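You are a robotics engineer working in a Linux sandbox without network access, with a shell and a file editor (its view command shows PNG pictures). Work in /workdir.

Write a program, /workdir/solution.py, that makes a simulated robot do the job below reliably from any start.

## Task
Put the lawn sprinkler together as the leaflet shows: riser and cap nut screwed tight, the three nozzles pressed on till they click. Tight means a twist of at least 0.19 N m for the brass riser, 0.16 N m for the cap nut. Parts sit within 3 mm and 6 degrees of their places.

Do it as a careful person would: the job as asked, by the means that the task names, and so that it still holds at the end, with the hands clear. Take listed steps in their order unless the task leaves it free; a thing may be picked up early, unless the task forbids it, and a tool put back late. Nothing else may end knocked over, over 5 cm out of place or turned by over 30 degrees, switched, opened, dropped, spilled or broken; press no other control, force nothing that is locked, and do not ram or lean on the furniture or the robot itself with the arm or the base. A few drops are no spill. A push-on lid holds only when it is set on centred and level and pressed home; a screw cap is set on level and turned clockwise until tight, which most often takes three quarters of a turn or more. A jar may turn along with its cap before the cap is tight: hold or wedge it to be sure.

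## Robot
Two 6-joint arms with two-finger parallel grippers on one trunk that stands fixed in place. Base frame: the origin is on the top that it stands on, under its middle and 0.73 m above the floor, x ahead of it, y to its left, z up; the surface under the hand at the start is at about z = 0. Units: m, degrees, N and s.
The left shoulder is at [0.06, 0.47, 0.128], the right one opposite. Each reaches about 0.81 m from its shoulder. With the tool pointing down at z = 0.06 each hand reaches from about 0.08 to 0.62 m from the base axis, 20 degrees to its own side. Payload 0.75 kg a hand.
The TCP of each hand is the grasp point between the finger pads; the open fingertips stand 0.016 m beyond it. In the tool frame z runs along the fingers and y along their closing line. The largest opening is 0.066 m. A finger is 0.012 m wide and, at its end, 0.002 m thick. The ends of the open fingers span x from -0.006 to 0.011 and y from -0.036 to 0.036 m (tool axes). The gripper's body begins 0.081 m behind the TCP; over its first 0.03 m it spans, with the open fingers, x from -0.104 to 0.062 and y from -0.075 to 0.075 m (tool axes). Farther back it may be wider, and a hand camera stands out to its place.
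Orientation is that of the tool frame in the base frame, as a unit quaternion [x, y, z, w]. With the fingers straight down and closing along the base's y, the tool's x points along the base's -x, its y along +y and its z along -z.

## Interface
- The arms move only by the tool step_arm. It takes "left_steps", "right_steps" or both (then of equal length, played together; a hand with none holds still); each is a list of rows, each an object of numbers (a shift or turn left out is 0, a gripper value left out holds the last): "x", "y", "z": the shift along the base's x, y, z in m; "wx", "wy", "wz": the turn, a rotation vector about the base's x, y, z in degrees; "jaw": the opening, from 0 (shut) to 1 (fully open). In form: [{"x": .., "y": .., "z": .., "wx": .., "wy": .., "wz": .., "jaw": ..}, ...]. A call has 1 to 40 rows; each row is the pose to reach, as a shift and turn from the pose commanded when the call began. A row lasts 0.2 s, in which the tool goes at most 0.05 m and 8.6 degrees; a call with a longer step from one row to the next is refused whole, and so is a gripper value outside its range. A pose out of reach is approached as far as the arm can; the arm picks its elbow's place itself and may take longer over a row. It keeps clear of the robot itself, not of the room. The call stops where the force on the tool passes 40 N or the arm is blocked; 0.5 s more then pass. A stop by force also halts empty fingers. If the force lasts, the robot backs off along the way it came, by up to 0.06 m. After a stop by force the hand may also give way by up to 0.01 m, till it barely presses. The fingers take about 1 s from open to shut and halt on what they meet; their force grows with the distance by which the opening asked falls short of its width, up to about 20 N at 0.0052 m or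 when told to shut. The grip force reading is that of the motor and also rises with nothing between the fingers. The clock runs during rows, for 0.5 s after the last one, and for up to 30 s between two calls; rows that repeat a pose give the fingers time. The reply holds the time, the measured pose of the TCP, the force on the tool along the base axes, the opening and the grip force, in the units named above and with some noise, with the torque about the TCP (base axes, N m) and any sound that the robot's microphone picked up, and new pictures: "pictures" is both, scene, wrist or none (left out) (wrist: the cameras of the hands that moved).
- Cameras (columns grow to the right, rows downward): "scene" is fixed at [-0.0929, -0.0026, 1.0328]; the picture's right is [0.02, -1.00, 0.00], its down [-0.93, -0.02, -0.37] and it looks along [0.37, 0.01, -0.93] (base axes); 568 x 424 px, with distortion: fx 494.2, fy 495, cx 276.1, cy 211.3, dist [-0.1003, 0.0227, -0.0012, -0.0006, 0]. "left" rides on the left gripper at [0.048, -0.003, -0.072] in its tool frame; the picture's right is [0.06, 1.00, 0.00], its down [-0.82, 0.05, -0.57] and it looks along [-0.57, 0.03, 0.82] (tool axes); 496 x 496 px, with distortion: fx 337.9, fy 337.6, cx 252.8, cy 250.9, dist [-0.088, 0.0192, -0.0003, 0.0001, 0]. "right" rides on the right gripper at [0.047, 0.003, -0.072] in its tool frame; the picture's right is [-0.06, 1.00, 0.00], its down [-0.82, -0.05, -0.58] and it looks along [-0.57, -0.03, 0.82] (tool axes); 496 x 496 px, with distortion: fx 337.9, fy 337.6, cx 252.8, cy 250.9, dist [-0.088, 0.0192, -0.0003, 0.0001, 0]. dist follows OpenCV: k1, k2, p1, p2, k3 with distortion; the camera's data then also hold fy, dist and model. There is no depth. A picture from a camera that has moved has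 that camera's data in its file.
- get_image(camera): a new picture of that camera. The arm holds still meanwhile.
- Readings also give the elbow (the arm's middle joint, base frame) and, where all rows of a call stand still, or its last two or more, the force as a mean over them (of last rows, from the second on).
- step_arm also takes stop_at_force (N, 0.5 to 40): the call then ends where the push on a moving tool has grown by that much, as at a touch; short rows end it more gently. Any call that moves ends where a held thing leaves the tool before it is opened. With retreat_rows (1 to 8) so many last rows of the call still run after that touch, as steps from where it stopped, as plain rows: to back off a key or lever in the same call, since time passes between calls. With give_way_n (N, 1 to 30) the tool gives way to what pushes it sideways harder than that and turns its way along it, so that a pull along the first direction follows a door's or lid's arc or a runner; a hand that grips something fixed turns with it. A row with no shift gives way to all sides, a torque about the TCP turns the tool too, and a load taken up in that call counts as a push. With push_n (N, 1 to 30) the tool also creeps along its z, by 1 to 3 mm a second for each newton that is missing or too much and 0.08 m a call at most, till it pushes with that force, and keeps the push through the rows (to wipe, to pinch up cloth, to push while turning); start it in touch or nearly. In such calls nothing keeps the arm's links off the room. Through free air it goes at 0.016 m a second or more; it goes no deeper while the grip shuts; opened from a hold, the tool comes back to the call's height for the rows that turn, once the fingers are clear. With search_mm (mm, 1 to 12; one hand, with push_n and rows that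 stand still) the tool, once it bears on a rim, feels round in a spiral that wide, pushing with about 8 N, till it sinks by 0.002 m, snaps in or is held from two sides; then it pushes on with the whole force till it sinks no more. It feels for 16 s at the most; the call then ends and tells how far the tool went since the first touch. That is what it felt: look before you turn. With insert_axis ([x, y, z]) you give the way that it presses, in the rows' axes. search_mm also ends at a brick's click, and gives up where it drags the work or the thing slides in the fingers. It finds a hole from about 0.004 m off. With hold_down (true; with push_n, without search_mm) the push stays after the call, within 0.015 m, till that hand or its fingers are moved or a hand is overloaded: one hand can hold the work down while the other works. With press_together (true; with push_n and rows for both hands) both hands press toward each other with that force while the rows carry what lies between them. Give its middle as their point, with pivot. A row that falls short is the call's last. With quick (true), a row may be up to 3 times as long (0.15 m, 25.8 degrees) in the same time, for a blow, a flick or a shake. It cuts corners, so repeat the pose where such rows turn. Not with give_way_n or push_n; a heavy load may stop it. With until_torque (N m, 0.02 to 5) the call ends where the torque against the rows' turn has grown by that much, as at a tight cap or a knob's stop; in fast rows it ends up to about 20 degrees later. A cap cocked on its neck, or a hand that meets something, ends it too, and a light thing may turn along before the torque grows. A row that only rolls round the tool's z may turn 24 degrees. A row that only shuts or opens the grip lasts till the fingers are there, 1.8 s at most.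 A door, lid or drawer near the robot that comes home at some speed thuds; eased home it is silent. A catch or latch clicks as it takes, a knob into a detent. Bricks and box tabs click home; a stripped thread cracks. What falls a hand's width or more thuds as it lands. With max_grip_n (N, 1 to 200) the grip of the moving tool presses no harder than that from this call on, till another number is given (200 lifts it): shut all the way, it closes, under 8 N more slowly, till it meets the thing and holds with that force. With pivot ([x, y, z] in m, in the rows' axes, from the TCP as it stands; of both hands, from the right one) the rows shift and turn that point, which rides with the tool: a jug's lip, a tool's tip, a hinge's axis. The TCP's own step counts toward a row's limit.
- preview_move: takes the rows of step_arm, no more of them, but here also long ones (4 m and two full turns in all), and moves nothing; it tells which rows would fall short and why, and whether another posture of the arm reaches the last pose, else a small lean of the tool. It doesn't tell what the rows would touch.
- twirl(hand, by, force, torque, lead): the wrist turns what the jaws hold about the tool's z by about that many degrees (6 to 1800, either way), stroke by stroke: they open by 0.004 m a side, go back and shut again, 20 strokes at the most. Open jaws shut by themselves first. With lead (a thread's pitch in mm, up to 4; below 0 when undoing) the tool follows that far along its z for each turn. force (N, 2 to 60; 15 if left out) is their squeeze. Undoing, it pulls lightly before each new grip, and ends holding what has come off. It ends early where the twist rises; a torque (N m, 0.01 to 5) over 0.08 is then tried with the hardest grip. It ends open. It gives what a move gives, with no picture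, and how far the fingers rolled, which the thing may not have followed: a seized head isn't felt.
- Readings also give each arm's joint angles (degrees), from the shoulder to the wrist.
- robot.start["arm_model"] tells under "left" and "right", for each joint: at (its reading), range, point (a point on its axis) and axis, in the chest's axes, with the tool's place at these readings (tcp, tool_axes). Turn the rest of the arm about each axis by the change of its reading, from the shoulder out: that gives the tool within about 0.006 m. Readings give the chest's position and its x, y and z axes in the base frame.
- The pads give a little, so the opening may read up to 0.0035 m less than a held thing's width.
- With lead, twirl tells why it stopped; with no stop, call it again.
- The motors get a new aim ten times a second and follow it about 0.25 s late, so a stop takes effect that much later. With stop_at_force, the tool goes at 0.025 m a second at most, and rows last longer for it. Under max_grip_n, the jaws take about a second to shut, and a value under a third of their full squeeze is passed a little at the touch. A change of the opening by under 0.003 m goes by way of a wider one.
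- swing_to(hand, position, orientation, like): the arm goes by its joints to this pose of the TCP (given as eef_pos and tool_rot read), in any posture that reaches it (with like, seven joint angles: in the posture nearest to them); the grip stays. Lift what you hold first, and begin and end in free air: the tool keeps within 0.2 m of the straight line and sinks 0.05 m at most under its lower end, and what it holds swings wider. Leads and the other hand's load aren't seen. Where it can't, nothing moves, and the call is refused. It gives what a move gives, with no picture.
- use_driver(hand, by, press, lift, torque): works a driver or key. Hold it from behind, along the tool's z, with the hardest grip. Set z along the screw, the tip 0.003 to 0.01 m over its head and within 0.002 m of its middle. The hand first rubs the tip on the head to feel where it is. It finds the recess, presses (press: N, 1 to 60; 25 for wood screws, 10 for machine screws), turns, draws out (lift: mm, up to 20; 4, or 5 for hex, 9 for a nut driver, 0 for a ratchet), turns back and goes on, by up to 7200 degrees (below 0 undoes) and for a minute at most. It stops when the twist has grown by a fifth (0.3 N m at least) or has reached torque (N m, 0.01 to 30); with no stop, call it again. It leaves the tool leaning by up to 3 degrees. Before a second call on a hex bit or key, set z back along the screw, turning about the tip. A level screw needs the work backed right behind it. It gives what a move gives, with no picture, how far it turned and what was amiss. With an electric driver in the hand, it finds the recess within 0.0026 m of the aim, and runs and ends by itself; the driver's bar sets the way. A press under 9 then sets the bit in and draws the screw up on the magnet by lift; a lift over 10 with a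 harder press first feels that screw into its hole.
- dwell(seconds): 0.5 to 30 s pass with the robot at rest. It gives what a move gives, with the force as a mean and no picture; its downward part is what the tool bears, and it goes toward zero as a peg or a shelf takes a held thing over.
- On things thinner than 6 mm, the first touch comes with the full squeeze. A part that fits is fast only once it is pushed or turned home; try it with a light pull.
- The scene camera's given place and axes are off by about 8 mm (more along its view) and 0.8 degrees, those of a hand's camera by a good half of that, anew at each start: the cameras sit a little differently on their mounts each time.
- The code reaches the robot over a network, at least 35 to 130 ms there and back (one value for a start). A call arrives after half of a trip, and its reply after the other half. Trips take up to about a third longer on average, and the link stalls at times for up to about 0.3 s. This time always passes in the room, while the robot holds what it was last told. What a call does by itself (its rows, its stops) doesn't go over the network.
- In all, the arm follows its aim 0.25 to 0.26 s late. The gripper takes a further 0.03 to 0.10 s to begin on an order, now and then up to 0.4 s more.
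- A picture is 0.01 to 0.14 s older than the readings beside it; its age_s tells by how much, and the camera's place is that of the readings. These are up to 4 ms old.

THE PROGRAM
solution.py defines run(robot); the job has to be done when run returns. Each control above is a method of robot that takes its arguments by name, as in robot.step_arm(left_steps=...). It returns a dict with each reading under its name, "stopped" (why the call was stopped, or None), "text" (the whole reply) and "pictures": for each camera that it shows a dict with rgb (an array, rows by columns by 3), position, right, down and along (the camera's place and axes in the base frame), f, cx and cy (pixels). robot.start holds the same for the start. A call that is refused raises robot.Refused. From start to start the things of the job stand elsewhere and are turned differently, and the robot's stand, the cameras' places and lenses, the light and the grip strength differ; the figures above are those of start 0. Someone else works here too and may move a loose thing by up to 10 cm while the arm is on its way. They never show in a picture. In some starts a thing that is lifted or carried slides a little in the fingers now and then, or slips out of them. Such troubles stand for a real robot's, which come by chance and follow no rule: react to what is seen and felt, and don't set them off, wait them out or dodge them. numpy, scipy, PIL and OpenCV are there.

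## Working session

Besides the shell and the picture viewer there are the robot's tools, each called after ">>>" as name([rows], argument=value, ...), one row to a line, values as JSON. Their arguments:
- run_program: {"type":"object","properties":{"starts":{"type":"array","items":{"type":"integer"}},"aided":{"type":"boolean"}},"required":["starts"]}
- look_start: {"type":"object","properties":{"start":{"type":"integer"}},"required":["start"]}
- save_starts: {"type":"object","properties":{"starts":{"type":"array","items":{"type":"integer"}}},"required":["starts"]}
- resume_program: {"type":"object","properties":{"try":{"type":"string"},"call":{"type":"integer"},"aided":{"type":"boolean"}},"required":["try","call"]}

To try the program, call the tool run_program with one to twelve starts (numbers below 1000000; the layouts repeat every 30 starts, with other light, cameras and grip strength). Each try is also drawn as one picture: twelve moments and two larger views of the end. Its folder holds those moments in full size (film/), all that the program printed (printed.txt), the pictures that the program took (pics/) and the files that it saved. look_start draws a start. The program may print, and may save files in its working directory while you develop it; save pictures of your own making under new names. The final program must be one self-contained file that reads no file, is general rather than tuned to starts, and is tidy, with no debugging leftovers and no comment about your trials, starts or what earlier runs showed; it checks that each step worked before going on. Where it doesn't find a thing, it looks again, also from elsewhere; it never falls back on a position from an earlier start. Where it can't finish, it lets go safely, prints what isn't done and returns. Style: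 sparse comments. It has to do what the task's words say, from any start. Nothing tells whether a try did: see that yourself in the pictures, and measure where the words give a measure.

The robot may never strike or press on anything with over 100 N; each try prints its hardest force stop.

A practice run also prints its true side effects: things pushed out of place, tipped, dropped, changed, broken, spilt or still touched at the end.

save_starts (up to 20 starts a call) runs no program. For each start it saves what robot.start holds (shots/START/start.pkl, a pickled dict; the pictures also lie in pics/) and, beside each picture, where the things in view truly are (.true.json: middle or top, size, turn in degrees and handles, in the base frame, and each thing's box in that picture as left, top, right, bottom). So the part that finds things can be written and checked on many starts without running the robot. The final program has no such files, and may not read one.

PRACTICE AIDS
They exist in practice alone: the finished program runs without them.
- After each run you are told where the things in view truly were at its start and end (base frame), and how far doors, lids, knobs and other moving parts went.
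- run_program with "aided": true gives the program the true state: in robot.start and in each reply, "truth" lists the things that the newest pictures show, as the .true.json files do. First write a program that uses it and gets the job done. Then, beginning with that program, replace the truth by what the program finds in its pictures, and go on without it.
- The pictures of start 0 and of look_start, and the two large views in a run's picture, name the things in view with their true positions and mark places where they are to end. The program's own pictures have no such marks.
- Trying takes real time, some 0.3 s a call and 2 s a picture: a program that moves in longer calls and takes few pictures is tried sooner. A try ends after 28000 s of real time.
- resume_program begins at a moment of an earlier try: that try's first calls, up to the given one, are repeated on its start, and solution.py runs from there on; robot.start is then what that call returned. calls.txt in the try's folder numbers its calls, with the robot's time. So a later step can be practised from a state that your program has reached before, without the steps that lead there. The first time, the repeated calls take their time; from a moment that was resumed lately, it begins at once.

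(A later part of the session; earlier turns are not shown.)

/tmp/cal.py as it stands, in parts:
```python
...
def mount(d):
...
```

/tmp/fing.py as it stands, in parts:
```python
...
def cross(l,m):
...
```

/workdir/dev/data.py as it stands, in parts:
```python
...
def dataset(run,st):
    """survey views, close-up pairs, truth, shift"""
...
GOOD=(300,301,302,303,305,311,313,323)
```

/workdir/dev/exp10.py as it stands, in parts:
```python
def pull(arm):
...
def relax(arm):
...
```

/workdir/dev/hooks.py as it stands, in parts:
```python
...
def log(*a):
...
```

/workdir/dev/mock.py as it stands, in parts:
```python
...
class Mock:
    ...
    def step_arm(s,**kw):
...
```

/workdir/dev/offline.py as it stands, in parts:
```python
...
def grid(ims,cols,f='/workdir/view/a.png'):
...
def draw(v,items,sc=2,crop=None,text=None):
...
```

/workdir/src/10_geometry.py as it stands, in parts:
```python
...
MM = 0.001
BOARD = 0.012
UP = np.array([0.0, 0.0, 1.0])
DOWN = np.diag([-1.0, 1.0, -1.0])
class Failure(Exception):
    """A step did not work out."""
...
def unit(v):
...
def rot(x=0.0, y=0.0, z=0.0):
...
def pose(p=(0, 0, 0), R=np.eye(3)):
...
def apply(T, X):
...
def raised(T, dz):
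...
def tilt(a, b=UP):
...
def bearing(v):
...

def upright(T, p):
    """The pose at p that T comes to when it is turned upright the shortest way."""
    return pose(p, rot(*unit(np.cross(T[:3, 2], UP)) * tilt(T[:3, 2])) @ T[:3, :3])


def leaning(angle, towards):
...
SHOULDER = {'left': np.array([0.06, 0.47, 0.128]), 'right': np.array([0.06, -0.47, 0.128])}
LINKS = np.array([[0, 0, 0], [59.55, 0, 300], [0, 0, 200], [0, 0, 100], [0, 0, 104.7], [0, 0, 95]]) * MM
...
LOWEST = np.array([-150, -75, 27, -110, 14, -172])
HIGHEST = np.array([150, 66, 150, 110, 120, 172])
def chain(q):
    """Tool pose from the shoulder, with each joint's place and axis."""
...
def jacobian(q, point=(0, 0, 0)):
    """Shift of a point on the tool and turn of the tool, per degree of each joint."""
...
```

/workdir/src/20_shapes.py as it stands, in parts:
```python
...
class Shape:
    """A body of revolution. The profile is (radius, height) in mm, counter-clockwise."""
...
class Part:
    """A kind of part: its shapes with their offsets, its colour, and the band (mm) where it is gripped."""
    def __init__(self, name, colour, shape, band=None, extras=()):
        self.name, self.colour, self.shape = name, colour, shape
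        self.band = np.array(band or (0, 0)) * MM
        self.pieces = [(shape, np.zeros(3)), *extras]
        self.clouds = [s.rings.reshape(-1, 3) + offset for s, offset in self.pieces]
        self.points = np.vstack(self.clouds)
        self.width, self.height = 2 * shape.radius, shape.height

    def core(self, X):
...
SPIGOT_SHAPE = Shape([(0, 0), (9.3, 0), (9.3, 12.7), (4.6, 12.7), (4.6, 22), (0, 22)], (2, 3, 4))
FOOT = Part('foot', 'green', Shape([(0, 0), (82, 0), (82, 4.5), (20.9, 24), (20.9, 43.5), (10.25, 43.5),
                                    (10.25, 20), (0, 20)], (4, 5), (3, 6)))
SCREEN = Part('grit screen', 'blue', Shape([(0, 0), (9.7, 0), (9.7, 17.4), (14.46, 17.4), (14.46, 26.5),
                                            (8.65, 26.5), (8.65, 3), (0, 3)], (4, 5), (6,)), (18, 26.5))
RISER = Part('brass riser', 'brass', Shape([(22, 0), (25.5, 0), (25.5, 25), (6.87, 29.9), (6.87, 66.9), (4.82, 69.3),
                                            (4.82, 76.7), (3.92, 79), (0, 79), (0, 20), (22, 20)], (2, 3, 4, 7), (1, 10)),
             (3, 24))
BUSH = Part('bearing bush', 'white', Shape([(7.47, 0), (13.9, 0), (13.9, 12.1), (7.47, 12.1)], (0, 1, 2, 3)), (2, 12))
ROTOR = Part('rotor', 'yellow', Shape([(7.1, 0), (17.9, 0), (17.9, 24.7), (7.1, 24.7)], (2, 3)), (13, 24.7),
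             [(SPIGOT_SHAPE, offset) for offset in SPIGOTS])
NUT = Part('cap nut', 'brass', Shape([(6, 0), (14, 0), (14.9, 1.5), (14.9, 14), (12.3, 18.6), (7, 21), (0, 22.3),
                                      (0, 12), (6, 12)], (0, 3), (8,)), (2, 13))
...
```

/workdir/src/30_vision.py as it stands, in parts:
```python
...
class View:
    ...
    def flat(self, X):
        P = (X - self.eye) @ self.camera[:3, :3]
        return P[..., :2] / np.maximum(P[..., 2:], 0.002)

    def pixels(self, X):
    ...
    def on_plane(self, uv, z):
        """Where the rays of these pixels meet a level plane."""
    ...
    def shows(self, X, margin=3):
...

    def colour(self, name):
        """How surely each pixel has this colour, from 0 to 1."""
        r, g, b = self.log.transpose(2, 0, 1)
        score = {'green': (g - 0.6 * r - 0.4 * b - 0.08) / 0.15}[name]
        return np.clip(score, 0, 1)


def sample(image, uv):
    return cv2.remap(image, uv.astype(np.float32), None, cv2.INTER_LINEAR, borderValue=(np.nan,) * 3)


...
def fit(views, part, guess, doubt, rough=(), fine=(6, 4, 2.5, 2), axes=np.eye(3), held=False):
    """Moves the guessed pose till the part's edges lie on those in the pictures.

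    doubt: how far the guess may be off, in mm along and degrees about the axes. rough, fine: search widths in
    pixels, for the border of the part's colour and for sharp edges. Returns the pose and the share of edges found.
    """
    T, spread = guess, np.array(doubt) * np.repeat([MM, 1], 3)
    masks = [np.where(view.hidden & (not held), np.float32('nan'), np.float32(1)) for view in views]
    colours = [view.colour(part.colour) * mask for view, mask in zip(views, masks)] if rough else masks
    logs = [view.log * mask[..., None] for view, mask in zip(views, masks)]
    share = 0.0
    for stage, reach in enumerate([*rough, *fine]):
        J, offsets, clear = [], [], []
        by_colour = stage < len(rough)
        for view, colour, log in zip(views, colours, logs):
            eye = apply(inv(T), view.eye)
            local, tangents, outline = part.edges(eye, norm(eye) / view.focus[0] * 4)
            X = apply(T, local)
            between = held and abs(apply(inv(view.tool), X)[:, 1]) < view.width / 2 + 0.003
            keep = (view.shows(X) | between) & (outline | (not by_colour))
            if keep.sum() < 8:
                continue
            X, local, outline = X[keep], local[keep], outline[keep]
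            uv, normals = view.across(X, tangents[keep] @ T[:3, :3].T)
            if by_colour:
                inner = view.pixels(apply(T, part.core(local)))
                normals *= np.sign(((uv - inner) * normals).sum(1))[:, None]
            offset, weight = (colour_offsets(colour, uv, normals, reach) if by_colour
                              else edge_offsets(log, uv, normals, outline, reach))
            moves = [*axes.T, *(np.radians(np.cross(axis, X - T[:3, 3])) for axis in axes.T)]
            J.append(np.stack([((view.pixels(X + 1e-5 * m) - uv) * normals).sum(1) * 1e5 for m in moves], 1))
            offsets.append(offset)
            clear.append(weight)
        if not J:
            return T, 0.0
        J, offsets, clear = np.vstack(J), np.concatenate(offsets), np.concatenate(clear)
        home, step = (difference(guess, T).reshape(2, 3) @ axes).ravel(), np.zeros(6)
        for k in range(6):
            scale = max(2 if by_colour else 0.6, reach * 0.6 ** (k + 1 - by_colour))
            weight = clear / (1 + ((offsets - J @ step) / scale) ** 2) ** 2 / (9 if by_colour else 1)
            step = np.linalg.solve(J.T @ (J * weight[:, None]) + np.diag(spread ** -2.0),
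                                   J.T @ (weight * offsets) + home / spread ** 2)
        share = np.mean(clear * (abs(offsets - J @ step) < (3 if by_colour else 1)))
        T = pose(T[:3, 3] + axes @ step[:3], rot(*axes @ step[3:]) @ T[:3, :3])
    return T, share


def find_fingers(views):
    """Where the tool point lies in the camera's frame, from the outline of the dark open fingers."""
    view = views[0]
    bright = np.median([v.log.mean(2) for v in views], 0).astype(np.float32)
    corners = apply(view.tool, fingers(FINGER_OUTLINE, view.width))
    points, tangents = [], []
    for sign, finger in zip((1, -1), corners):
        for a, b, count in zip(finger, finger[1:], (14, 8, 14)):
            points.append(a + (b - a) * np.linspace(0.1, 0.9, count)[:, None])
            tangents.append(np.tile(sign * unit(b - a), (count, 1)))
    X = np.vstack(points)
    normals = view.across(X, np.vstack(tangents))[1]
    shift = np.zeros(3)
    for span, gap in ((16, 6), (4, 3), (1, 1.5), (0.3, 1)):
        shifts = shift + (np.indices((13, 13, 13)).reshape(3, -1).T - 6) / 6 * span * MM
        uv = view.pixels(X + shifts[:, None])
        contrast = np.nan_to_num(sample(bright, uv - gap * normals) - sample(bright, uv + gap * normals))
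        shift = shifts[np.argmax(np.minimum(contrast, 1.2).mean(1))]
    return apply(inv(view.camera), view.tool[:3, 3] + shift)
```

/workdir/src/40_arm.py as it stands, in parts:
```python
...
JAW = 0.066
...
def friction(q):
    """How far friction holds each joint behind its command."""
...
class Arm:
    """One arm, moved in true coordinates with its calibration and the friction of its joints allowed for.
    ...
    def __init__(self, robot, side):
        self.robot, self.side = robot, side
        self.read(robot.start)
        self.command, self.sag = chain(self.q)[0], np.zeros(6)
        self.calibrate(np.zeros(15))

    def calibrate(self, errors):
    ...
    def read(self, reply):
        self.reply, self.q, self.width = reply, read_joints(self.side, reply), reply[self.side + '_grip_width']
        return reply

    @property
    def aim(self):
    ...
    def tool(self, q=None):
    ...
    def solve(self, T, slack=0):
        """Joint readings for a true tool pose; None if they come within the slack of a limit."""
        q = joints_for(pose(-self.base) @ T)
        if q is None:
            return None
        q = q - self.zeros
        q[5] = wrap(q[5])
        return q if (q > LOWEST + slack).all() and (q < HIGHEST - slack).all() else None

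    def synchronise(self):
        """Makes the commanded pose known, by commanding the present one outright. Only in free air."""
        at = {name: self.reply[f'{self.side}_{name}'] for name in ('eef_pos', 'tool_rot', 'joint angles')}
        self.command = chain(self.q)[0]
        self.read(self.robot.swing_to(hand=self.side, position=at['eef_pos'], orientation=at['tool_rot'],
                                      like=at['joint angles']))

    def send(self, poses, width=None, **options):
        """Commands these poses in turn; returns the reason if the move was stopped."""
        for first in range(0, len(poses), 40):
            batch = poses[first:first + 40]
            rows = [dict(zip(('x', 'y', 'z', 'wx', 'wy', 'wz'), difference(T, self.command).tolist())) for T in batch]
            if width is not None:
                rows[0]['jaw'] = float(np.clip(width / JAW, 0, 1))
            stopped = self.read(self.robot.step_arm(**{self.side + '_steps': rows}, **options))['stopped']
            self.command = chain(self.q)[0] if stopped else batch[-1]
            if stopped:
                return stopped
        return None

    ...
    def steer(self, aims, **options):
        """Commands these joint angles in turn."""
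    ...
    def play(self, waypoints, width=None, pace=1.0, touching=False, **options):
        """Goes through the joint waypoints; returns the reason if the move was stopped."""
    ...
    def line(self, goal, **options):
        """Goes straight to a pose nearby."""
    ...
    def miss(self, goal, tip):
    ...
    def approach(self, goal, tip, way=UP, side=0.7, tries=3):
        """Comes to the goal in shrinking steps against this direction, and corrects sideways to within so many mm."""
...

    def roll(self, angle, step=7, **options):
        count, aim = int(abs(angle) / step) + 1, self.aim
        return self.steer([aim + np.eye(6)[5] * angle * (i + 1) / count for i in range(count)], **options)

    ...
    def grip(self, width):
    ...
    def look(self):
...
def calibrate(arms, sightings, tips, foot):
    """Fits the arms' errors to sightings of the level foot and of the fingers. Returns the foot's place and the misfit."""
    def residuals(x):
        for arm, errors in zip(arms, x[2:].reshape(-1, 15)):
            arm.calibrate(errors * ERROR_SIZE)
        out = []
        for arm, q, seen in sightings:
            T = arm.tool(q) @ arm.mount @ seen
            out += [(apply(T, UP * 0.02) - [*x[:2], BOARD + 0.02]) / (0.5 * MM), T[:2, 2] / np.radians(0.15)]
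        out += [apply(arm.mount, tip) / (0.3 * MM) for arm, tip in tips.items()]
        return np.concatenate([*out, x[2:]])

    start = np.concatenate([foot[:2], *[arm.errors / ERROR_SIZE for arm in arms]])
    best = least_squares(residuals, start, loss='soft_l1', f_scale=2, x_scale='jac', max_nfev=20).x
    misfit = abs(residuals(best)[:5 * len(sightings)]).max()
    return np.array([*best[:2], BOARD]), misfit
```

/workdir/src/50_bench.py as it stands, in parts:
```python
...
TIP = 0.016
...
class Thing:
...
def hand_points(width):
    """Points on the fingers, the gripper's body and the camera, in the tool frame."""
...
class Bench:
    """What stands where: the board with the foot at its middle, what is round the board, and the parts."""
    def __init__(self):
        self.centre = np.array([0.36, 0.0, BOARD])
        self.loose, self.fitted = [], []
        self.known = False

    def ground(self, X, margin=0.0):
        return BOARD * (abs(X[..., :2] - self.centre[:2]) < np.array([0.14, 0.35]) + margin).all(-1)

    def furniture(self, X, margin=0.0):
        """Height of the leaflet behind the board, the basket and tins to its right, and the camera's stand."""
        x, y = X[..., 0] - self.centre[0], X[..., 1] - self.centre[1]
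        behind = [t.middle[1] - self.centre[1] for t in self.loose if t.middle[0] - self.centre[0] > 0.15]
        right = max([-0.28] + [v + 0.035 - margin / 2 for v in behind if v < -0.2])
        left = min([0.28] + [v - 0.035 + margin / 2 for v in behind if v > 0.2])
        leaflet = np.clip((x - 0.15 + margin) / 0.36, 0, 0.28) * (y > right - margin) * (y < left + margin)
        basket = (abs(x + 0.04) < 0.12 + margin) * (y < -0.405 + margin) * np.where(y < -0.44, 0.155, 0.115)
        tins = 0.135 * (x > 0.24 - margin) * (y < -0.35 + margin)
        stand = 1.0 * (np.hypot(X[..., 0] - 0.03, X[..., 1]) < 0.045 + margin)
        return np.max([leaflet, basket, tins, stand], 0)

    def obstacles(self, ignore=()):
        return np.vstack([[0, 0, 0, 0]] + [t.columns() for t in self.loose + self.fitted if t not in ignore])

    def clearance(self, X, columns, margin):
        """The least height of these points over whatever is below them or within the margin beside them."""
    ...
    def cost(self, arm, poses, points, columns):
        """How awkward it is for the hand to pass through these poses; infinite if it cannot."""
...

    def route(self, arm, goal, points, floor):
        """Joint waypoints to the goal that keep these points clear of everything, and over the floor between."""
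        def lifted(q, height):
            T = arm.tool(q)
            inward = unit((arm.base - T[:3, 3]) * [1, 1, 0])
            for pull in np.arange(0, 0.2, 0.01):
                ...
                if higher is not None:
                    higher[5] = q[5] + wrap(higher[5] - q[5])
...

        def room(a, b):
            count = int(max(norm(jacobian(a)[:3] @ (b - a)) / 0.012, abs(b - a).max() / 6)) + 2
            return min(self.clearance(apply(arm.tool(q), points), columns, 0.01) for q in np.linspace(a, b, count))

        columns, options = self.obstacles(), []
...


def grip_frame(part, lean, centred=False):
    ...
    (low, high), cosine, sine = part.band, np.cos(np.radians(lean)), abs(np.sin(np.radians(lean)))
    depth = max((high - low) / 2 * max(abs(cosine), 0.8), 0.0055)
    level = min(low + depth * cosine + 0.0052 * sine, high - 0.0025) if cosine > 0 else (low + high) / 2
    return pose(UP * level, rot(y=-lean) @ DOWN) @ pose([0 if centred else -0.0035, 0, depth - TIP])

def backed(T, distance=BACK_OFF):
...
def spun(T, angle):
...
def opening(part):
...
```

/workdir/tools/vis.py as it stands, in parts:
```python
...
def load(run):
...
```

```bash
cd /workdir; python3 - <<'E'
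def edit(p, *pairs):
    s=open(p).read()
    for a,b in pairs:
        assert a in s,(p,a)
        s=s.replace(a,b)
    open(p,'w').write(s)
def between(p,a,b,new):
    s=open(p).read(); i=s.index(a); j=s.index(b,i) if b else len(s); open(p,'w').write(s[:i]+new+s[j:])

edit('src/10_geometry.py',('''def upright(T, p):
    """The pose at p that T comes to when it is turned upright the shortest way."""
    return pose(p, rot(*unit(np.cross(T[:3, 2], UP)) * tilt(T[:3, 2])) @ T[:3, :3])
''','''def turning(a, b):
    """The shortest turn from direction a to direction b."""
    return rot(*unit(np.cross(a, b)) * tilt(a, b))


def upright(T, p):
    return pose(p, turning(T[:3, 2], UP) @ T[:3, :3])
'''))
edit('src/20_shapes.py',("'brass', Shape","'gold', Shape"),("'yellow'","'gold'"),
('''        self.clouds = [s.rings.reshape(-1, 3) + offset for s, offset in self.pieces]
        self.points = np.vstack(self.clouds)
        self.width, self.height = 2 * shape.radius, shape.height
''','''        self.points = np.vstack([s.rings.reshape(-1, 3) + offset for s, offset in self.pieces])
        self.slices = np.array([np.vstack(pair) + offset for s, offset in self.pieces for pair in zip(s.rings, s.rings[1:])])
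        self.width, self.height = 2 * shape.radius, shape.height
        self.round = not extras
'''),
("SPIGOT = Part('spigot', 'gold', SPIGOT_SHAPE)\n","SPIGOT = Part('spigot', 'gold', SPIGOT_SHAPE)\nCONNECTOR = Part('hose connector', 'gold', Shape([(0, 0), (13, 0), (13, 50), (0, 50)]))\n"))

between('src/30_vision.py','    def colour(self, name):','def sample(','''    def silhouette(self, part, T, margin=0):
        canvas = np.zeros(self.size[::-1], np.uint8)
        for points in np.int32(self.pixels(apply(T, part.slices)) * 8):
            cv2.fillConvexPoly(canvas, cv2.convexHull(points), 1, shift=3)
        return (cv2.dilate(canvas, np.ones((2 * margin + 1,) * 2, np.uint8)) if margin else canvas) > 0

    def colour(self, name):
        """How surely each pixel has this colour, from 0 to 1."""
        r, g, b = (self.log - self.arm.cast).transpose(2, 0, 1)
        if name == 'white':
            size = int(0.024 * self.focus[0] / max(self.eye[2], 0.08))
            brighter = cv2.morphologyEx(b, cv2.MORPH_TOPHAT, np.ones((size, size), np.uint8))
            score = np.minimum((brighter - 0.06) / 0.1, (0.22 - np.hypot(r - g, g - b)) / 0.08)
        elif name == 'gold':
            score = np.minimum((g - b - 0.39) / 0.15, (0.32 - abs(r - g - 0.25)) / 0.1)
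        else:
            score = {'green': g - 0.6 * r - 0.4 * b - 0.08, 'red': r - 1.4 * g + 0.4 * b - 0.22,
                     'blue': b - 0.5 * (r + g) - 0.2}[name] / 0.15
        return np.clip(score, 0, 1)

    def blobs(self, colour, known=()):
        """Patches of this colour that the known things do not explain: place on the bench, diameter and outline."""
        mask = (self.colour(colour) > 0.5) & ~self.hidden
        for thing in known:
            if thing.part.colour == colour and (thing.middle - self.eye) @ self.camera[:3, 2] > 0.05:
                mask &= ~self.silhouette(thing.part, thing.pose, 6)
        mask = cv2.morphologyEx(np.uint8(mask), cv2.MORPH_CLOSE, np.ones((3, 3), np.uint8))
        found = []
        for outline in cv2.findContours(mask, cv2.RETR_EXTERNAL, cv2.CHAIN_APPROX_NONE)[0]:
            moments = cv2.moments(outline)
            if moments['m00'] > 30:
                point = self.on_plane(np.array([moments['m10'], moments['m01']]) / moments['m00'], 0.02)
                scale = (point - self.eye) @ self.camera[:3, 2] / self.focus[0]
                found.append((point, (2 * np.sqrt(moments['m00'] / np.pi) + 1) * scale, outline))
        return found


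''')
edit('src/30_vision.py',("        return P[..., :2] / np.maximum(P[..., 2:], 0.002)\n","        return P[..., :2] / np.maximum(P[..., 2:], 0.002)\n"),
("            between = held and abs(apply(inv(view.tool), X)[:, 1]) < view.width / 2 + 0.003\n","            between = held and abs(apply(inv(view.tool), X)[:, 1]) < view.width / 2 + 0.003\n"),
("Returns the pose and the share of edges found.","Returns the share of edges found and the pose."),
("            return T, 0.0\n","            return 0.0, T\n"),("    return T, share\n","    return share, T\n"),
('def find_fingers(views):','''def best(scored):
    return max(scored, key=lambda item: item[0])


def patch(view, part, point, known):
    """The pixels of the part's colour that belong to whatever lies near this point."""
    blobs = [blob for blob in view.blobs(part.colour, known) if norm(blob[0] - point) < 0.13]
    canvas = np.zeros(view.size[::-1], np.uint8)
    if blobs:
        main = best((min(blob[1], part.width) - 0.4 * norm(blob[0] - point), blob) for blob in blobs)[1]
        for place, _, outline in blobs:
            if norm(place - main[0]) < (0.012 if part.round else 0.105):
                cv2.fillPoly(canvas, [outline], 1)
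    return canvas > 0


def attitudes(part):
    if not part.round:
        return [rot(z=angle) for angle in range(0, 120, 8)]
    counts = {angle: max(1, round(18 * np.sin(np.radians(angle)))) for angle in range(0, 181, 18)}
    return [leaning(angle, 360 * k / count) for angle, count in counts.items() for k in range(count)]


def recognise(views, part, point, known):
    """The pose, in any attitude, in which the part best explains two views of this point; and how well it does."""
    def middle(mask):
        moments = cv2.moments(np.uint8(mask), True)
        return np.array([moments['m10'], moments['m01']]) / max(moments['m00'], 1)

    def drawn(T):
        return [view.silhouette(part, T) & ~view.hidden for view in views]

    def overlap(T):
        return np.mean([np.count_nonzero(a & b) / np.count_nonzero(a | b) for a, b in zip(drawn(T), masks)])

    def centred(T):
        centre = apply(T, UP * part.height / 2)
        J = np.vstack([(view.pixels(centre + np.eye(3) * MM) - view.pixels(centre)).T for view in views])
        off = np.concatenate([aim - middle(mask) for aim, mask in zip(middles, drawn(T))])
        return pose(np.linalg.solve(J.T @ J + 0.01 * np.eye(3), J.T @ off) * MM) @ T

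    def judged(guess, doubt):
        share, T = fit(views, part, guess, doubt, (8, 4) if part.colour != 'white' else (), (8, 5, 3, 2.5))
        lowest = apply(T, part.points)[:, 2].min()
        return share + overlap(T) - 30 * max(0, -0.005 - lowest) - 5 * max(0, lowest - BOARD - 0.005), T

    masks = [patch(view, part, point, known) for view in views]
    if not all(mask.any() for mask in masks):
        return 0.0, None
    middles, inward = [middle(mask) for mask in masks], pose(UP * -0.35 * part.height)
    start = centred(centred(pose(point) @ inward)) @ inv(inward)
    guesses = [centred(pose(start[:3, 3], R) @ inward) for R in attitudes(part)]
    ranked = sorted(guesses, key=overlap, reverse=True)
    if not part.round:
        return best(judged(T, (4, 4, 4, 3, 3, 6)) for T in ranked[:3])
    varied = []
    for T in ranked[:40]:
        if all(tilt(T[:3, 2], other[:3, 2]) > 30 for other in varied):
            varied.append(T)
    score, T = best(judged(T, (4, 4, 4, 12, 12, 12)) for T in varied[:7] + [guesses[0], guesses[-1]])
    if part is BUSH and T[2, 2] < 0:
        T = T @ pose(UP * part.height, DOWN)
    standing = [judged(guess, (4, 4, 4, 0.2, 0.2, 0.2)) for guess in (guesses[0], pose(T[:3, 3]))]
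    score, T = best([(score - 0.08, T), *standing])
    return score, pose(T[:3, 3], leaning(tilt(T[:3, 2]), bearing(T[:3, 2])))


def find_fingers(views):'''))

edit('src/40_arm.py',("""        self.robot, self.side = robot, side
        self.read(robot.start)
        self.command, self.sag = chain(self.q)[0], np.zeros(6)
""","""        self.robot, self.side = robot, side
        self.heard, self.cast, self.elbow_room = [], np.zeros(3, np.float32), 0.04
        self.read(robot.start)
        self.command, self.sag, self.synchronised = chain(self.q)[0], np.zeros(6), False
"""),
("""reply[self.side + '_grip_width']
        return reply
""","""reply[self.side + '_grip_width']
        self.heard += [line for line in reply.get('text', '').splitlines() if line.startswith('heard')]
        return reply
"""),
("""        return q if (q > LOWEST + slack).all() and (q < HIGHEST - slack).all() else None
""","""        free = (q > LOWEST + slack).all() and (q < HIGHEST - slack).all()
        return q if free and self.elbow_out(q) < self.elbow_room - slack * MM else None

    def elbow_out(self, q):
        \"\"\"How far the upper arm swings out sideways from the shoulder, where there may be a wall.\"\"\"
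        return np.sign(self.base[1]) * LINKS[1, 2] * np.sin(np.radians(q[1])) * np.sin(np.radians(q[0]))
"""),
("""        self.command = chain(self.q)[0]
        self.read(self.robot.swing_to(""","""        self.command, self.synchronised = chain(self.q)[0], True
        self.read(self.robot.swing_to("""),
("""            stopped = self.read(self.robot.step_arm(**{self.side + '_steps': rows}, **options))['stopped']
            self.command = chain(self.q)[0] if stopped else batch[-1]
            if stopped:
                return stopped
""","""            lead = (self.command - chain(self.q)[0])[:3, 3]
            stopped = self.read(self.robot.step_arm(**{self.side + '_steps': rows}, **options))['stopped']
            if stopped:
                self.command, self.synchronised = pose(lead * ('torque' in stopped)) @ chain(self.q)[0], False
                return stopped
            self.command = batch[-1]
"""),
("""    def roll(self, angle""","""    def relax(self):
        self.steer([self.q + self.sag])

    def resists(self):
        \"\"\"Whether what the hand grips stays down under a light pull.\"\"\"
        height, lever = self.tool()[2, 3], np.degrees(jacobian(self.q)[2]) * [0, 1, 1, 0, 0, 0]
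        self.steer([self.q + self.sag + np.sign(lever) * friction(self.q) + 1.5 * lever])
        risen = self.tool()[2, 3] - height
        self.log('pull', risen, self.reply[self.side + '_ft_force'])
        self.relax()
        return risen < 0.004

    def roll(self, angle"""),
("    best = least_squares(","    x = least_squares("),("abs(residuals(best)[","abs(residuals(x)["),("[*best[:2], BOARD]","[*x[:2], BOARD]"),
("def residuals(x):\n        for arm, errors in zip(arms, x[2:]","def residuals(x):\n        for arm, errors in zip(arms, x[2:]"))

edit('src/50_bench.py',("""        self.loose, self.fitted = [], []
        self.known = False
""","""        self.loose, self.fitted = [], []

    @property
    def things(self):
        return self.loose + self.fitted
"""),
("for t in self.loose + self.fitted if t not in ignore","for t in self.things if t not in ignore"),
("np.where(y < -0.44, 0.155, 0.115)","np.where(y < -0.44, 0.102, 0.088)"),
("        tins = 0.135 * (x > 0.24 - margin) * (y < -0.35 + margin)\n","        tins = (x > 0.245 - margin) * (y < -0.37 + margin) * np.where(y < -0.47, 0.108, 0.068)\n"),
("""            return min(self.clearance(apply(arm.tool(q), points), columns, 0.01) for q in np.linspace(a, b, count))
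""","""            return min(min(self.clearance(apply(arm.tool(q), points), columns, 0.01), arm.elbow_room + 0.025 - arm.elbow_out(q))
                       for q in np.linspace(a, b, count))
"""),
("""    depth = max((high - low) / 2 * max(abs(cosine), 0.8), 0.0055)
""","""    steep = abs(lean) > 30
    depth = max((high - low) / 2 * max(abs(cosine), 0.8), 0.0045 if steep else 0.0055)
"""),
("pose([0 if centred else -0.0035, 0, depth - TIP])","pose([0 if centred else -0.0045 if steep else -0.0035, 0, depth - TIP])"),
("""    def route(self""","""    def free_spots(self, radius, ignore):
        \"\"\"Level places with room for a part, each with the distance to what stands nearest.\"\"\"
        columns, around = self.obstacles(ignore), np.array([rot(z=angle)[:, 0] for angle in range(0, 360, 30)])
        for x in np.arange(0.15, 0.47, 0.02):
            for y in np.arange(-0.32, 0.4, 0.03):
                ring = [x, y, 0] + around * (radius + 0.02)
                room = (np.hypot(columns[:, 0] - x, columns[:, 1] - y) - columns[:, 2]).min() - radius
                if room > 0.025 and np.ptp(self.ground(ring)) == 0 and not self.furniture(ring, 0.03).any():
                    yield np.array([x, y, self.ground(ring)[0]]), room

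    def route(self"""))
E
cat > src/60_hands.py <<'E'
# ---------------------------------------------------------------- handling

SPINS = range(-180, 180, 15)
SIGHT_LINE = unit(np.array([-0.33, 0, 0.94]))


class Hands:
    """Moves the two arms about the bench, one at a time, and picks parts up and puts them down.

    load: the part in the active hand. hold: its pose in that hand's tool frame.
    """

    def __init__(self, robot):
        self.arms = [Arm(robot, side) for side in SHOULDER]
        self.bench = Bench()
        self.out = list(self.arms)
        self.load = self.hold = None

    def travel(self, arm, goal, width=None):
        for other in self.arms:
            if other is not arm:
                self.park(other)
        q = arm.solve(goal, -4)
        if q is None:
            raise Failure('a pose is out of reach')
        self.out = [arm]
        self.follow(arm, q, width)

    def follow(self, arm, q, width):
        if not arm.synchronised:
            arm.synchronise()
        points = hand_points(max(arm.width, width or 0))
        if self.load:
            points = np.vstack([points, apply(self.hold, self.load.points[::3])])
        if arm.play(self.bench.route(arm, q, points, 0.06 if self.load else 0.11), width):
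            raise Failure('the arm was ' + arm.reply['stopped'])

    def park(self, arm):
        if arm in self.out:
            self.follow(arm, arm.solve(pose(SHOULDER[arm.side] + [0.24, 0, 0.14], DOWN), -15), JAW)
            self.out.remove(arm)

    def viewpoint(self, arm, point, distance, spin=0, least_lean=0):
        """A clear tool pose from which the camera sees the point ahead of the fingertips, or None."""
        heading, columns = bearing(point - arm.base), self.bench.obstacles()
        for lean in range(least_lean, 50, 5):
            R = leaning(-lean, heading) @ rot(z=spin) @ DOWN
            T = pose(point - R @ (arm.mount[:3, 3] + SIGHT_LINE * distance), R)
            if arm.solve(T, 4) is not None and self.bench.clearance(apply(T, hand_points(JAW)), columns, 0.015) > 0.012:
                return T
        return None

    def look_at(self, arm, point, distance, spin=0, least_lean=0):
        T = self.viewpoint(arm, point, distance, spin, least_lean)
        if T is None:
            return None
        self.travel(arm, T, JAW)
        return arm.look()

    def pick_costs(self, arm, thing, grip):
        """How awkward it is to take the thing with this grip, for each spin about the thing's axis."""
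        points, columns = hand_points(opening(thing.part)), self.bench.obstacles([thing])
        lowest = apply(thing.pose, thing.part.points)[:, 2].min()
        resting = raised(thing.pose, np.clip(BOARD * (lowest > BOARD / 2) - lowest, -0.005, 0.005))
        costs = np.full(len(SPINS), np.inf)
        for i, spin in enumerate(SPINS):
            T = spun(resting, spin) @ grip
            if tilt(-T[:3, 2]) < 62 and abs(T[2, 1]) < 0.45:
                poses = [T, backed(T, 0.02), backed(T), raised(T, 0.03)]
                costs[i] = self.bench.cost(arm, poses, points, columns) + 6 * abs(T[2, 1])
        return costs

    def holds(self, arm):
        return abs(arm.width - self.load.width + 0.0015) < 0.0035

    def inspect(self, arm, view):
        """Measures how the load sits in the fingers; it may have slid or swivelled between the pads."""
        if not self.holds(arm):
            raise Failure(f'the {self.load.name} is not in the fingers')
        pinch, axis = apply(self.hold, UP * self.load.band.mean()), self.hold[:3, 2]
        square, fits = pose(R=turning(axis, axis * [1, 0, 1])) @ pose(-pinch) @ self.hold, []
        near = [(0, 0, 0), (6, 0, 0), (-6, 0, 0), (13, 0, 0), (-13, 0, 0), (0, 0, 4), (0, 0, -3), (8, 0, 4), (-8, 0, 4),
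                (0, 4, 0), (0, -4, 0)]
        far = [(swivel, x, z) for swivel in range(-90, 91, 15) for x, z in ((0, 0), (0, 6), (5, 3), (-5, 3))]
        for changes in (near, far):
            for swivel, x, z in changes:
                guess = view.tool @ pose(pinch * [1, 0, 1] + [x * MM, 0, z * MM], rot(y=swivel)) @ square
                share, T = fit([view], self.load, guess, (1.5, 0.4, 1, 0.5, 3, 0.5 if self.load.round else 2),
                               fine=(10, 6, 4, 2.5, 2), axes=view.tool[:3, :3], held=True)
                fits.append((share + 0.04 * (not fits) - abs(swivel) / 600, T))
            share, T = best(fits)
            if share > 0.5:
                break
        self.note('held', view, self.load, T, share, view.tool @ self.hold)
        self.hold = inv(view.tool) @ T
        return T

    def measure(self, thing, view):
        """Brings the thing's pose up to date from close by. Forgets the thing if it is no longer there."""
        lean = 0.5 if tilt(thing.pose[:3, 2]) < 3 else 3
        doubt = (6, 6, 1.5, lean, lean, 3 if lean > 1 or not thing.part.round else 0.5)
        share, T = best(fit([view], thing.part, thing.pose, doubt, rough, fine)
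                        for rough, fine in (((), (8, 5, 3, 2)), ((), (22, 14, 8, 5, 3, 2)), ((30, 15, 8), (8, 5, 3, 2))))
        self.note('loose', view, thing.part, T, share, thing.pose)
        if share < 0.4:
            self.bench.loose.remove(thing)
            raise Failure(f'the {thing.part.name} is not where it was')
        thing.pose = T

    def take(self, arm, thing, grip):
        self.travel(arm, backed(thing.pose @ grip), opening(thing.part))
        for _ in range(2):
            before = thing.middle
            self.measure(thing, arm.look())
            goal = thing.pose @ grip
            if norm(thing.middle - before) < 0.008:
                break
            self.travel(arm, backed(goal))
        self.bench.loose.remove(thing)
        arm.approach(goal, UP * TIP, -goal[:3, 2], side=1.0, tries=2)
        self.log('at grasp', arm.miss(goal, UP * TIP) * [1e3, 1e3, 1e3, 1, 1, 1])
        self.load, self.hold = thing.part, inv(arm.tool()) @ thing.pose
        arm.grip(0)
        self.log('gripped', arm.width, arm.reply[arm.side + '_grip_force'])
        if not self.holds(arm):
            raise Failure(f'the fingers missed the {thing.part.name}')

    def rise(self, arm, height, way=UP, **options):
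        """Lifts the hand by this much, or as far as the arm reaches."""
        T = arm.tool()
        for part in (1, 0.8, 0.6, 0.4, 0.2):
            goal = pose(way * height * part) @ T
            if arm.solve(goal) is not None:
                return arm.line(goal, **options)
        return None

    def release(self, arm, clear=0.04):
        part, self.load = self.load, None
        arm.grip(opening(part))
        self.rise(arm, clear, -arm.tool()[:3, 2])


E
cat > src/70_survey.py <<'E'
# ---------------------------------------------------------------- finding things

STATIONS = [[(0.42, 0.13), (0.45, 0.36), (0.2, 0.28), (0.17, 0.05)],
            [(0.5, 0.0), (0.52, 0.3), (0.33, 0.42), (0.3, 0.15), (0.08, 0.15), (0.15, 0.45), (0.45, 0.6)]]


class Survey(Hands):
    """Calibrates the arms on the sprinkler's foot and finds the loose parts."""

    @property
    def foot(self):
        return self.bench.fitted[0].pose[:3, 3]

    def seek_foot(self, view, expected=None):
        """The best fit of the foot anywhere in this view, with the arm not yet calibrated."""
        points = [point for point, size, _ in view.blobs('green') if 0.09 < size < 0.25]
        points += [] if expected is None else [expected]
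        return best([(0.0, None)] + [fit([view], FOOT, pose([*point[:2], BOARD]), (30, 30, 30, 6, 6, 1),
                                         (60, 40, 20, 10), (8, 5, 3, 2, 2)) for point in points])

    def find_foot(self):
        for x, y in [(0.35, 0.0), *STATIONS[0], *STATIONS[1]]:
            for arm in self.arms:
                view = self.look_at(arm, np.array([x, y * np.sign(arm.base[1]), 0]), 0.36)
                share, T = self.seek_foot(view) if view else (0, None)
                if share > 0.4:
                    return np.array([*T[:2, 3], BOARD])
        raise Failure('the foot was not found')

    def set_bench(self, foot):
        self.bench.centre = foot
        self.bench.fitted = [Thing(FOOT, pose(foot)), Thing(CONNECTOR, pose(foot + [0.072, 0, 0.012], rot(y=90)))]
        for arm in self.arms:
            arm.elbow_room = max(0.04, 0.175 + foot[1] * np.sign(arm.base[1]))

    def prepare(self):
        ring = np.array([rot(z=angle)[:, 0] for angle in range(30, 331, 5)]) * 0.105
        for _ in range(3):
            foot, sightings, tips, misfit = self.find_foot(), [], {}, np.inf
            for arm in self.arms:
                self.set_bench(foot)
                views, greys = [], []
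                for spin, lean, distance in ((0, 30, 0.27), (-85, 0, 0.25), (0, 0, 0.25), (85, 0, 0.25)):
                    view = self.look_at(arm, foot + UP * 0.015, distance, spin, lean)
                    share, T = self.seek_foot(view, foot) if view else (0, None)
                    if share > 0.4:
                        self.note('cal', view, FOOT, T, share, pose(foot))
                        views.append(view)
                        sightings.append((arm, view.q, inv(view.camera) @ T))
                        board = apply(T, ring)
                        greys.append(sample(view.log, view.pixels(board[view.shows(board)])[None])[0])
                if len(views) < 2:
                    break
                grey = np.nanmedian(np.vstack(greys), 0)
                arm.cast, tips[arm] = grey - grey.mean(), find_fingers(views)
                foot, misfit = calibrate(self.arms, sightings, tips, foot)
                self.log('calibrated', foot * 1e3, misfit, arm.errors * np.r_[[1] * 6, [1e3] * 3, 1, 1, 1, [1e3] * 3])
            if len(tips) == 2 and misfit < 8:
                return self.set_bench(foot)
        raise Failure('the arms could not be calibrated')

    def sight(self, view):
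        """Measures where the foot stands now, and moves all that is fitted on it along."""
        if self.load:
            view.hidden = view.hidden | view.silhouette(self.load, view.tool @ self.hold, 6)
        unmasked = view.hidden
        for thing in self.bench.fitted[2:]:
            if thing.part is not SCREEN:
                view.hidden = view.hidden | view.silhouette(thing.part, thing.pose, 5)
        level = pose([*self.foot[:2], BOARD])
        share, T = fit([view], FOOT, level, (3, 3, 1, 0.15, 0.15, 1), (12,), (6, 3, 2, 2))
        if share < 0.45:
            rough = self.seek_foot(view, self.foot)[1]
            if rough is not None:
                level = pose([*rough[:2, 3], BOARD])
                share, T = best([(share, T), fit([view], FOOT, level, (8, 8, 1, 0.15, 0.15, 1), (24, 12), (6, 3, 2, 2))])
        self.note('foot', view, FOOT, T, share, pose(self.foot))
        view.hidden = unmasked
        if share < 0.25:
            raise Failure('the foot is not where it was')
        shift = pose(T[:3, 3] - self.foot)
        for thing in self.bench.fitted:
            thing.pose = shift @ thing.pose

    def stereo(self, arm, point, distance, turn):
        """Two tool poses that show the point from different sides, or None."""
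        options = []
        for spin, lean in ((-60, 0), (60, 0), (0, 0), (0, 25), (-110, 0), (110, 0), (-60, 20), (60, 20))[::-1 if turn else 1]:
            T = self.viewpoint(arm, point, distance, spin, lean)
            if T is not None:
                ray = (T @ arm.mount)[:3, 3] - point
                between = point + ray * np.linspace(0.1, 1, 12)[:, None]
                options.append((T, ray, (between[:, 2] < self.bench.furniture(between, 0.006)).any()))
        pairs = [(min(tilt(a[1], b[1]), 30) - 15 * (int(a[2]) + int(b[2])), (a[0], b[0]))
                 for i, a in enumerate(options) for b in options[i + 1:] if tilt(a[1], b[1]) > 12]
        return best(pairs)[1] if pairs else None

    def examine(self, arm, point, kinds, turn=0):
        """Looks closely at a place, and notes the thing that lies there if it is of one of these kinds."""
        poses = self.stereo(arm, point, 0.26 if ROTOR in kinds[:1] else 0.19, turn)
        if poses is None:
            return None
        views = []
        for T in sorted(poses, key=lambda T: abs(arm.solve(T) - arm.q).max()):
            self.travel(arm, T, JAW)
            views.append(arm.look())
        for part in kinds:
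            score, T = recognise(views, part, point, self.bench.things)
            self.note('examined', views[-1], part, T, score)
            thing = Thing(part, T)
            if score > 1.15 and all(norm(thing.middle - other.middle) > 0.014 for other in self.bench.things):
                self.bench.loose.append(thing)
                return thing
        return None

    def candidates(self, views, kinds):
        """Places where these views may show one of these kinds, the likeliest first: (belief, point, kinds)."""
        found = []
        for view in views:
            for colour in {part.colour for part in kinds}:
                for point, size, outline in view.blobs(colour, self.bench.things):
                    long, short = sorted(cv2.minAreaRect(outline)[1], reverse=True)
                    likeness = {part: 1 - abs(np.log(size / part.width / 1.05)) / 0.55 for part in kinds if part.colour == colour}
                    if (max(likeness.values()) > 0 and long < 2.6 * short and -0.05 < point[0] < self.bench.centre[0] + 0.28
                            and norm(point - view.eye) < 0.6 and self.bench.furniture(point, -0.012) < 0.07):
                        found.append((point, likeness))
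        groups = []
        for point, likeness in sorted(found, key=lambda item: -max(item[1].values())):
            group = next((g for g in groups if norm(g[1] - point) < 0.025 and g[2][0] in likeness), None)
            if group:
                group[0] += max(likeness.values()) / 2
            else:
                order = sorted((part for part in likeness if likeness[part] > -0.3), key=lambda part: -likeness[part])
                groups.append([max(likeness.values()), point, order])
        return sorted(groups, key=lambda group: -group[0])

    def missing(self, wanted):
        left = list(wanted)
        for thing in self.bench.loose:
            if thing.part in left:
                left.remove(thing.part)
        return left

    def scan(self, arm, points, wanted, turn):
        """Looks at these points from above, then closely at whatever might be a missing part."""
        views = [self.look_at(arm, point, 0.36, 50 * turn) or self.look_at(arm, point, 0.3) for point in points]
        views, tried = [view for view in views if view], []
        for _ in range(12):
            options = [(point, kinds) for _, point, kinds in self.candidates(views, set(self.missing(wanted)))
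                       if norm(point - arm.base) < 0.68 and all(norm(point - other) > 0.02 for other in tried)]
            if not options:
                return
            tried.append(options[0][0])
            self.examine(arm, *options[0], turn)

    def survey(self, wanted, hint=None):
        """Searches the bench till the wanted parts are all known, or all of it has been seen from two sides."""
        rounds = [(arm, [np.array([x, y * np.sign(arm.base[1]), 0]) for x, y in stations], turn)
                  for turn, stations in enumerate(STATIONS) for arm in self.arms[::-1]]
        if hint is not None:
            rounds.insert(0, (min(self.arms, key=lambda arm: norm(arm.base - hint) - 0.1 * (arm in self.out)), [hint], 0))
        for arm, points, turn in rounds:
            if self.missing(wanted):
                self.scan(arm, points, wanted, turn)


E
cat > /tmp/r.py <<'E'
exec(open('/workdir/dev/data.py').read())
ims=[]; np.set_printoptions(precision=1)
def balance(D):
    c=D['centre']; ring=np.array([rot(z=a)[:,0] for a in range(30,331,5)])*.105+c
    for s,a in D['arms'].items():
        g=np.nanmedian(np.vstack([sample(v.log,v.pixels(ring[v.shows(ring)])[None])[0] for v in D['V'] if v.arm is a and v.shows(ring).sum()>20]),0); a.cast=g-g.mean()
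for st in GOOD:
    D=dataset('021',st); balance(D); out=[]
    for part,vs,t in D['close']:
        if len(vs)<2: continue
        p=np.array(t['centre'])+D['shift']; p[2]=.02; t0=time.time()
        s,T=recognise(vs,part,p+[.005,-.004,0],[])
        if T is None: out.append(f'{part.name} NONE'); continue
        P=apply(T,part.points); c=(P.min(0)+P.max(0))/2
        wrong=max([recognise(vs,o,p,[])[0] for o in (RISER,NUT,ROTOR) if o is not part and part.colour=='gold'],default=0)
        out.append(f"{part.name[-5:]} {s:.2f}{'/%.2f'%wrong if wrong else ''} t{tilt(T[:3,2]):.0f}({t['tilt']}) dz{(P[:,2].min()-t['foot_top_z'][0])*1e3:.1f}")
        if t['tilt'] or s<1.4 or tilt(T[:3,2])>1: ims.append(draw(vs[0],[(part,T)],2,190,out[-1]))
    print(st,' | '.join(out),'%.1fs'%(time.time()-t0))
grid(ims,7)
E
timeout 500 python3 /tmp/r.py
```

```text
300 p nut 1.53/0.55 t0(0) dz-3.2 | riser 1.53/0.57 t20(20) dz0.9 | ozzle 1.70 t0(0) dz-1.0 | ozzle 1.71 t0(0) dz0.4 |  bush 0.95 t33(0) dz-3.8 | creen 1.67 t0(0) dz0.6 | rotor 1.59/1.01 t0(0) dz0.6 1.0s
301 p nut 1.48/0.60 t4(0) dz-1.6 | ozzle 1.73 t0(0) dz0.9 | ozzle 1.58 t89(90) dz5.2 | ozzle 1.70 t0(0) dz0.5 | riser 1.58/0.64 t0(0) dz-0.6 |  bush 1.27 t0(0) dz-1.3 | creen 1.82 t0(0) dz-0.1 | rotor 1.62/1.12 t0(0) dz-0.6 1.0s
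302 creen 1.81 t0(0) dz-0.5 | ozzle 1.85 t0(0) dz-1.5 |  bush 1.84 t0(0) dz-0.7 | ozzle 1.76 t0(0) dz-0.6 | riser 1.60/0.57 t21(21) dz1.1 | rotor 1.67/1.07 t0(0) dz-0.5 1.0s
303 p nut 1.47/0.77 t0(0) dz-1.6 | ozzle 1.69 t0(0) dz-0.1 | ozzle 1.73 t0(0) dz-0.3 | ozzle 1.65 t0(0) dz-0.3 | rotor 1.62/1.08 t1(0) dz-0.0 1.0s
305  bush 0.90 t0(0) dz9.2 | ozzle 1.67 t0(0) dz0.0 | ozzle 1.73 t0(0) dz-0.3 | riser 1.67/0.61 t0(0) dz0.6 | p nut 1.52/0.49 t0(0) dz-1.4 | creen 1.85 t0(0) dz-0.5 | rotor 0.76/1.15 t1(0) dz-0.9 1.0s
311 riser 1.71/0.71 t0(0) dz-3.3 |  bush 1.68 t0(0) dz-1.4 | creen 1.70 t0(0) dz-0.1 | ozzle 1.73 t0(0) dz0.9 | rotor 1.63/1.01 t1(0) dz-1.1 1.0s
313  bush 1.75 t0(0) dz-0.8 | p nut 1.56/0.64 t4(0) dz-2.4 | ozzle 1.78 t0(0) dz-0.1 | ozzle 1.75 t0(0) dz-0.1 | creen 1.81 t0(0) dz-0.3 | riser 1.65/0.60 t110(111) dz21.0 | rotor 1.64/1.09 t1(0) dz-1.3 1.1s
323 ozzle 1.79 t0(0) dz2.2 | ozzle 1.71 t0(0) dz0.7 | riser 1.70/0.68 t0(0) dz0.0 |  bush 1.41 t0(0) dz-2.1 | ozzle 1.81 t111(112) dz5.6 | creen 1.70 t0(0) dz-0.7 | rotor 1.62/1.08 t0(0) dz-0.4 1.0s
```

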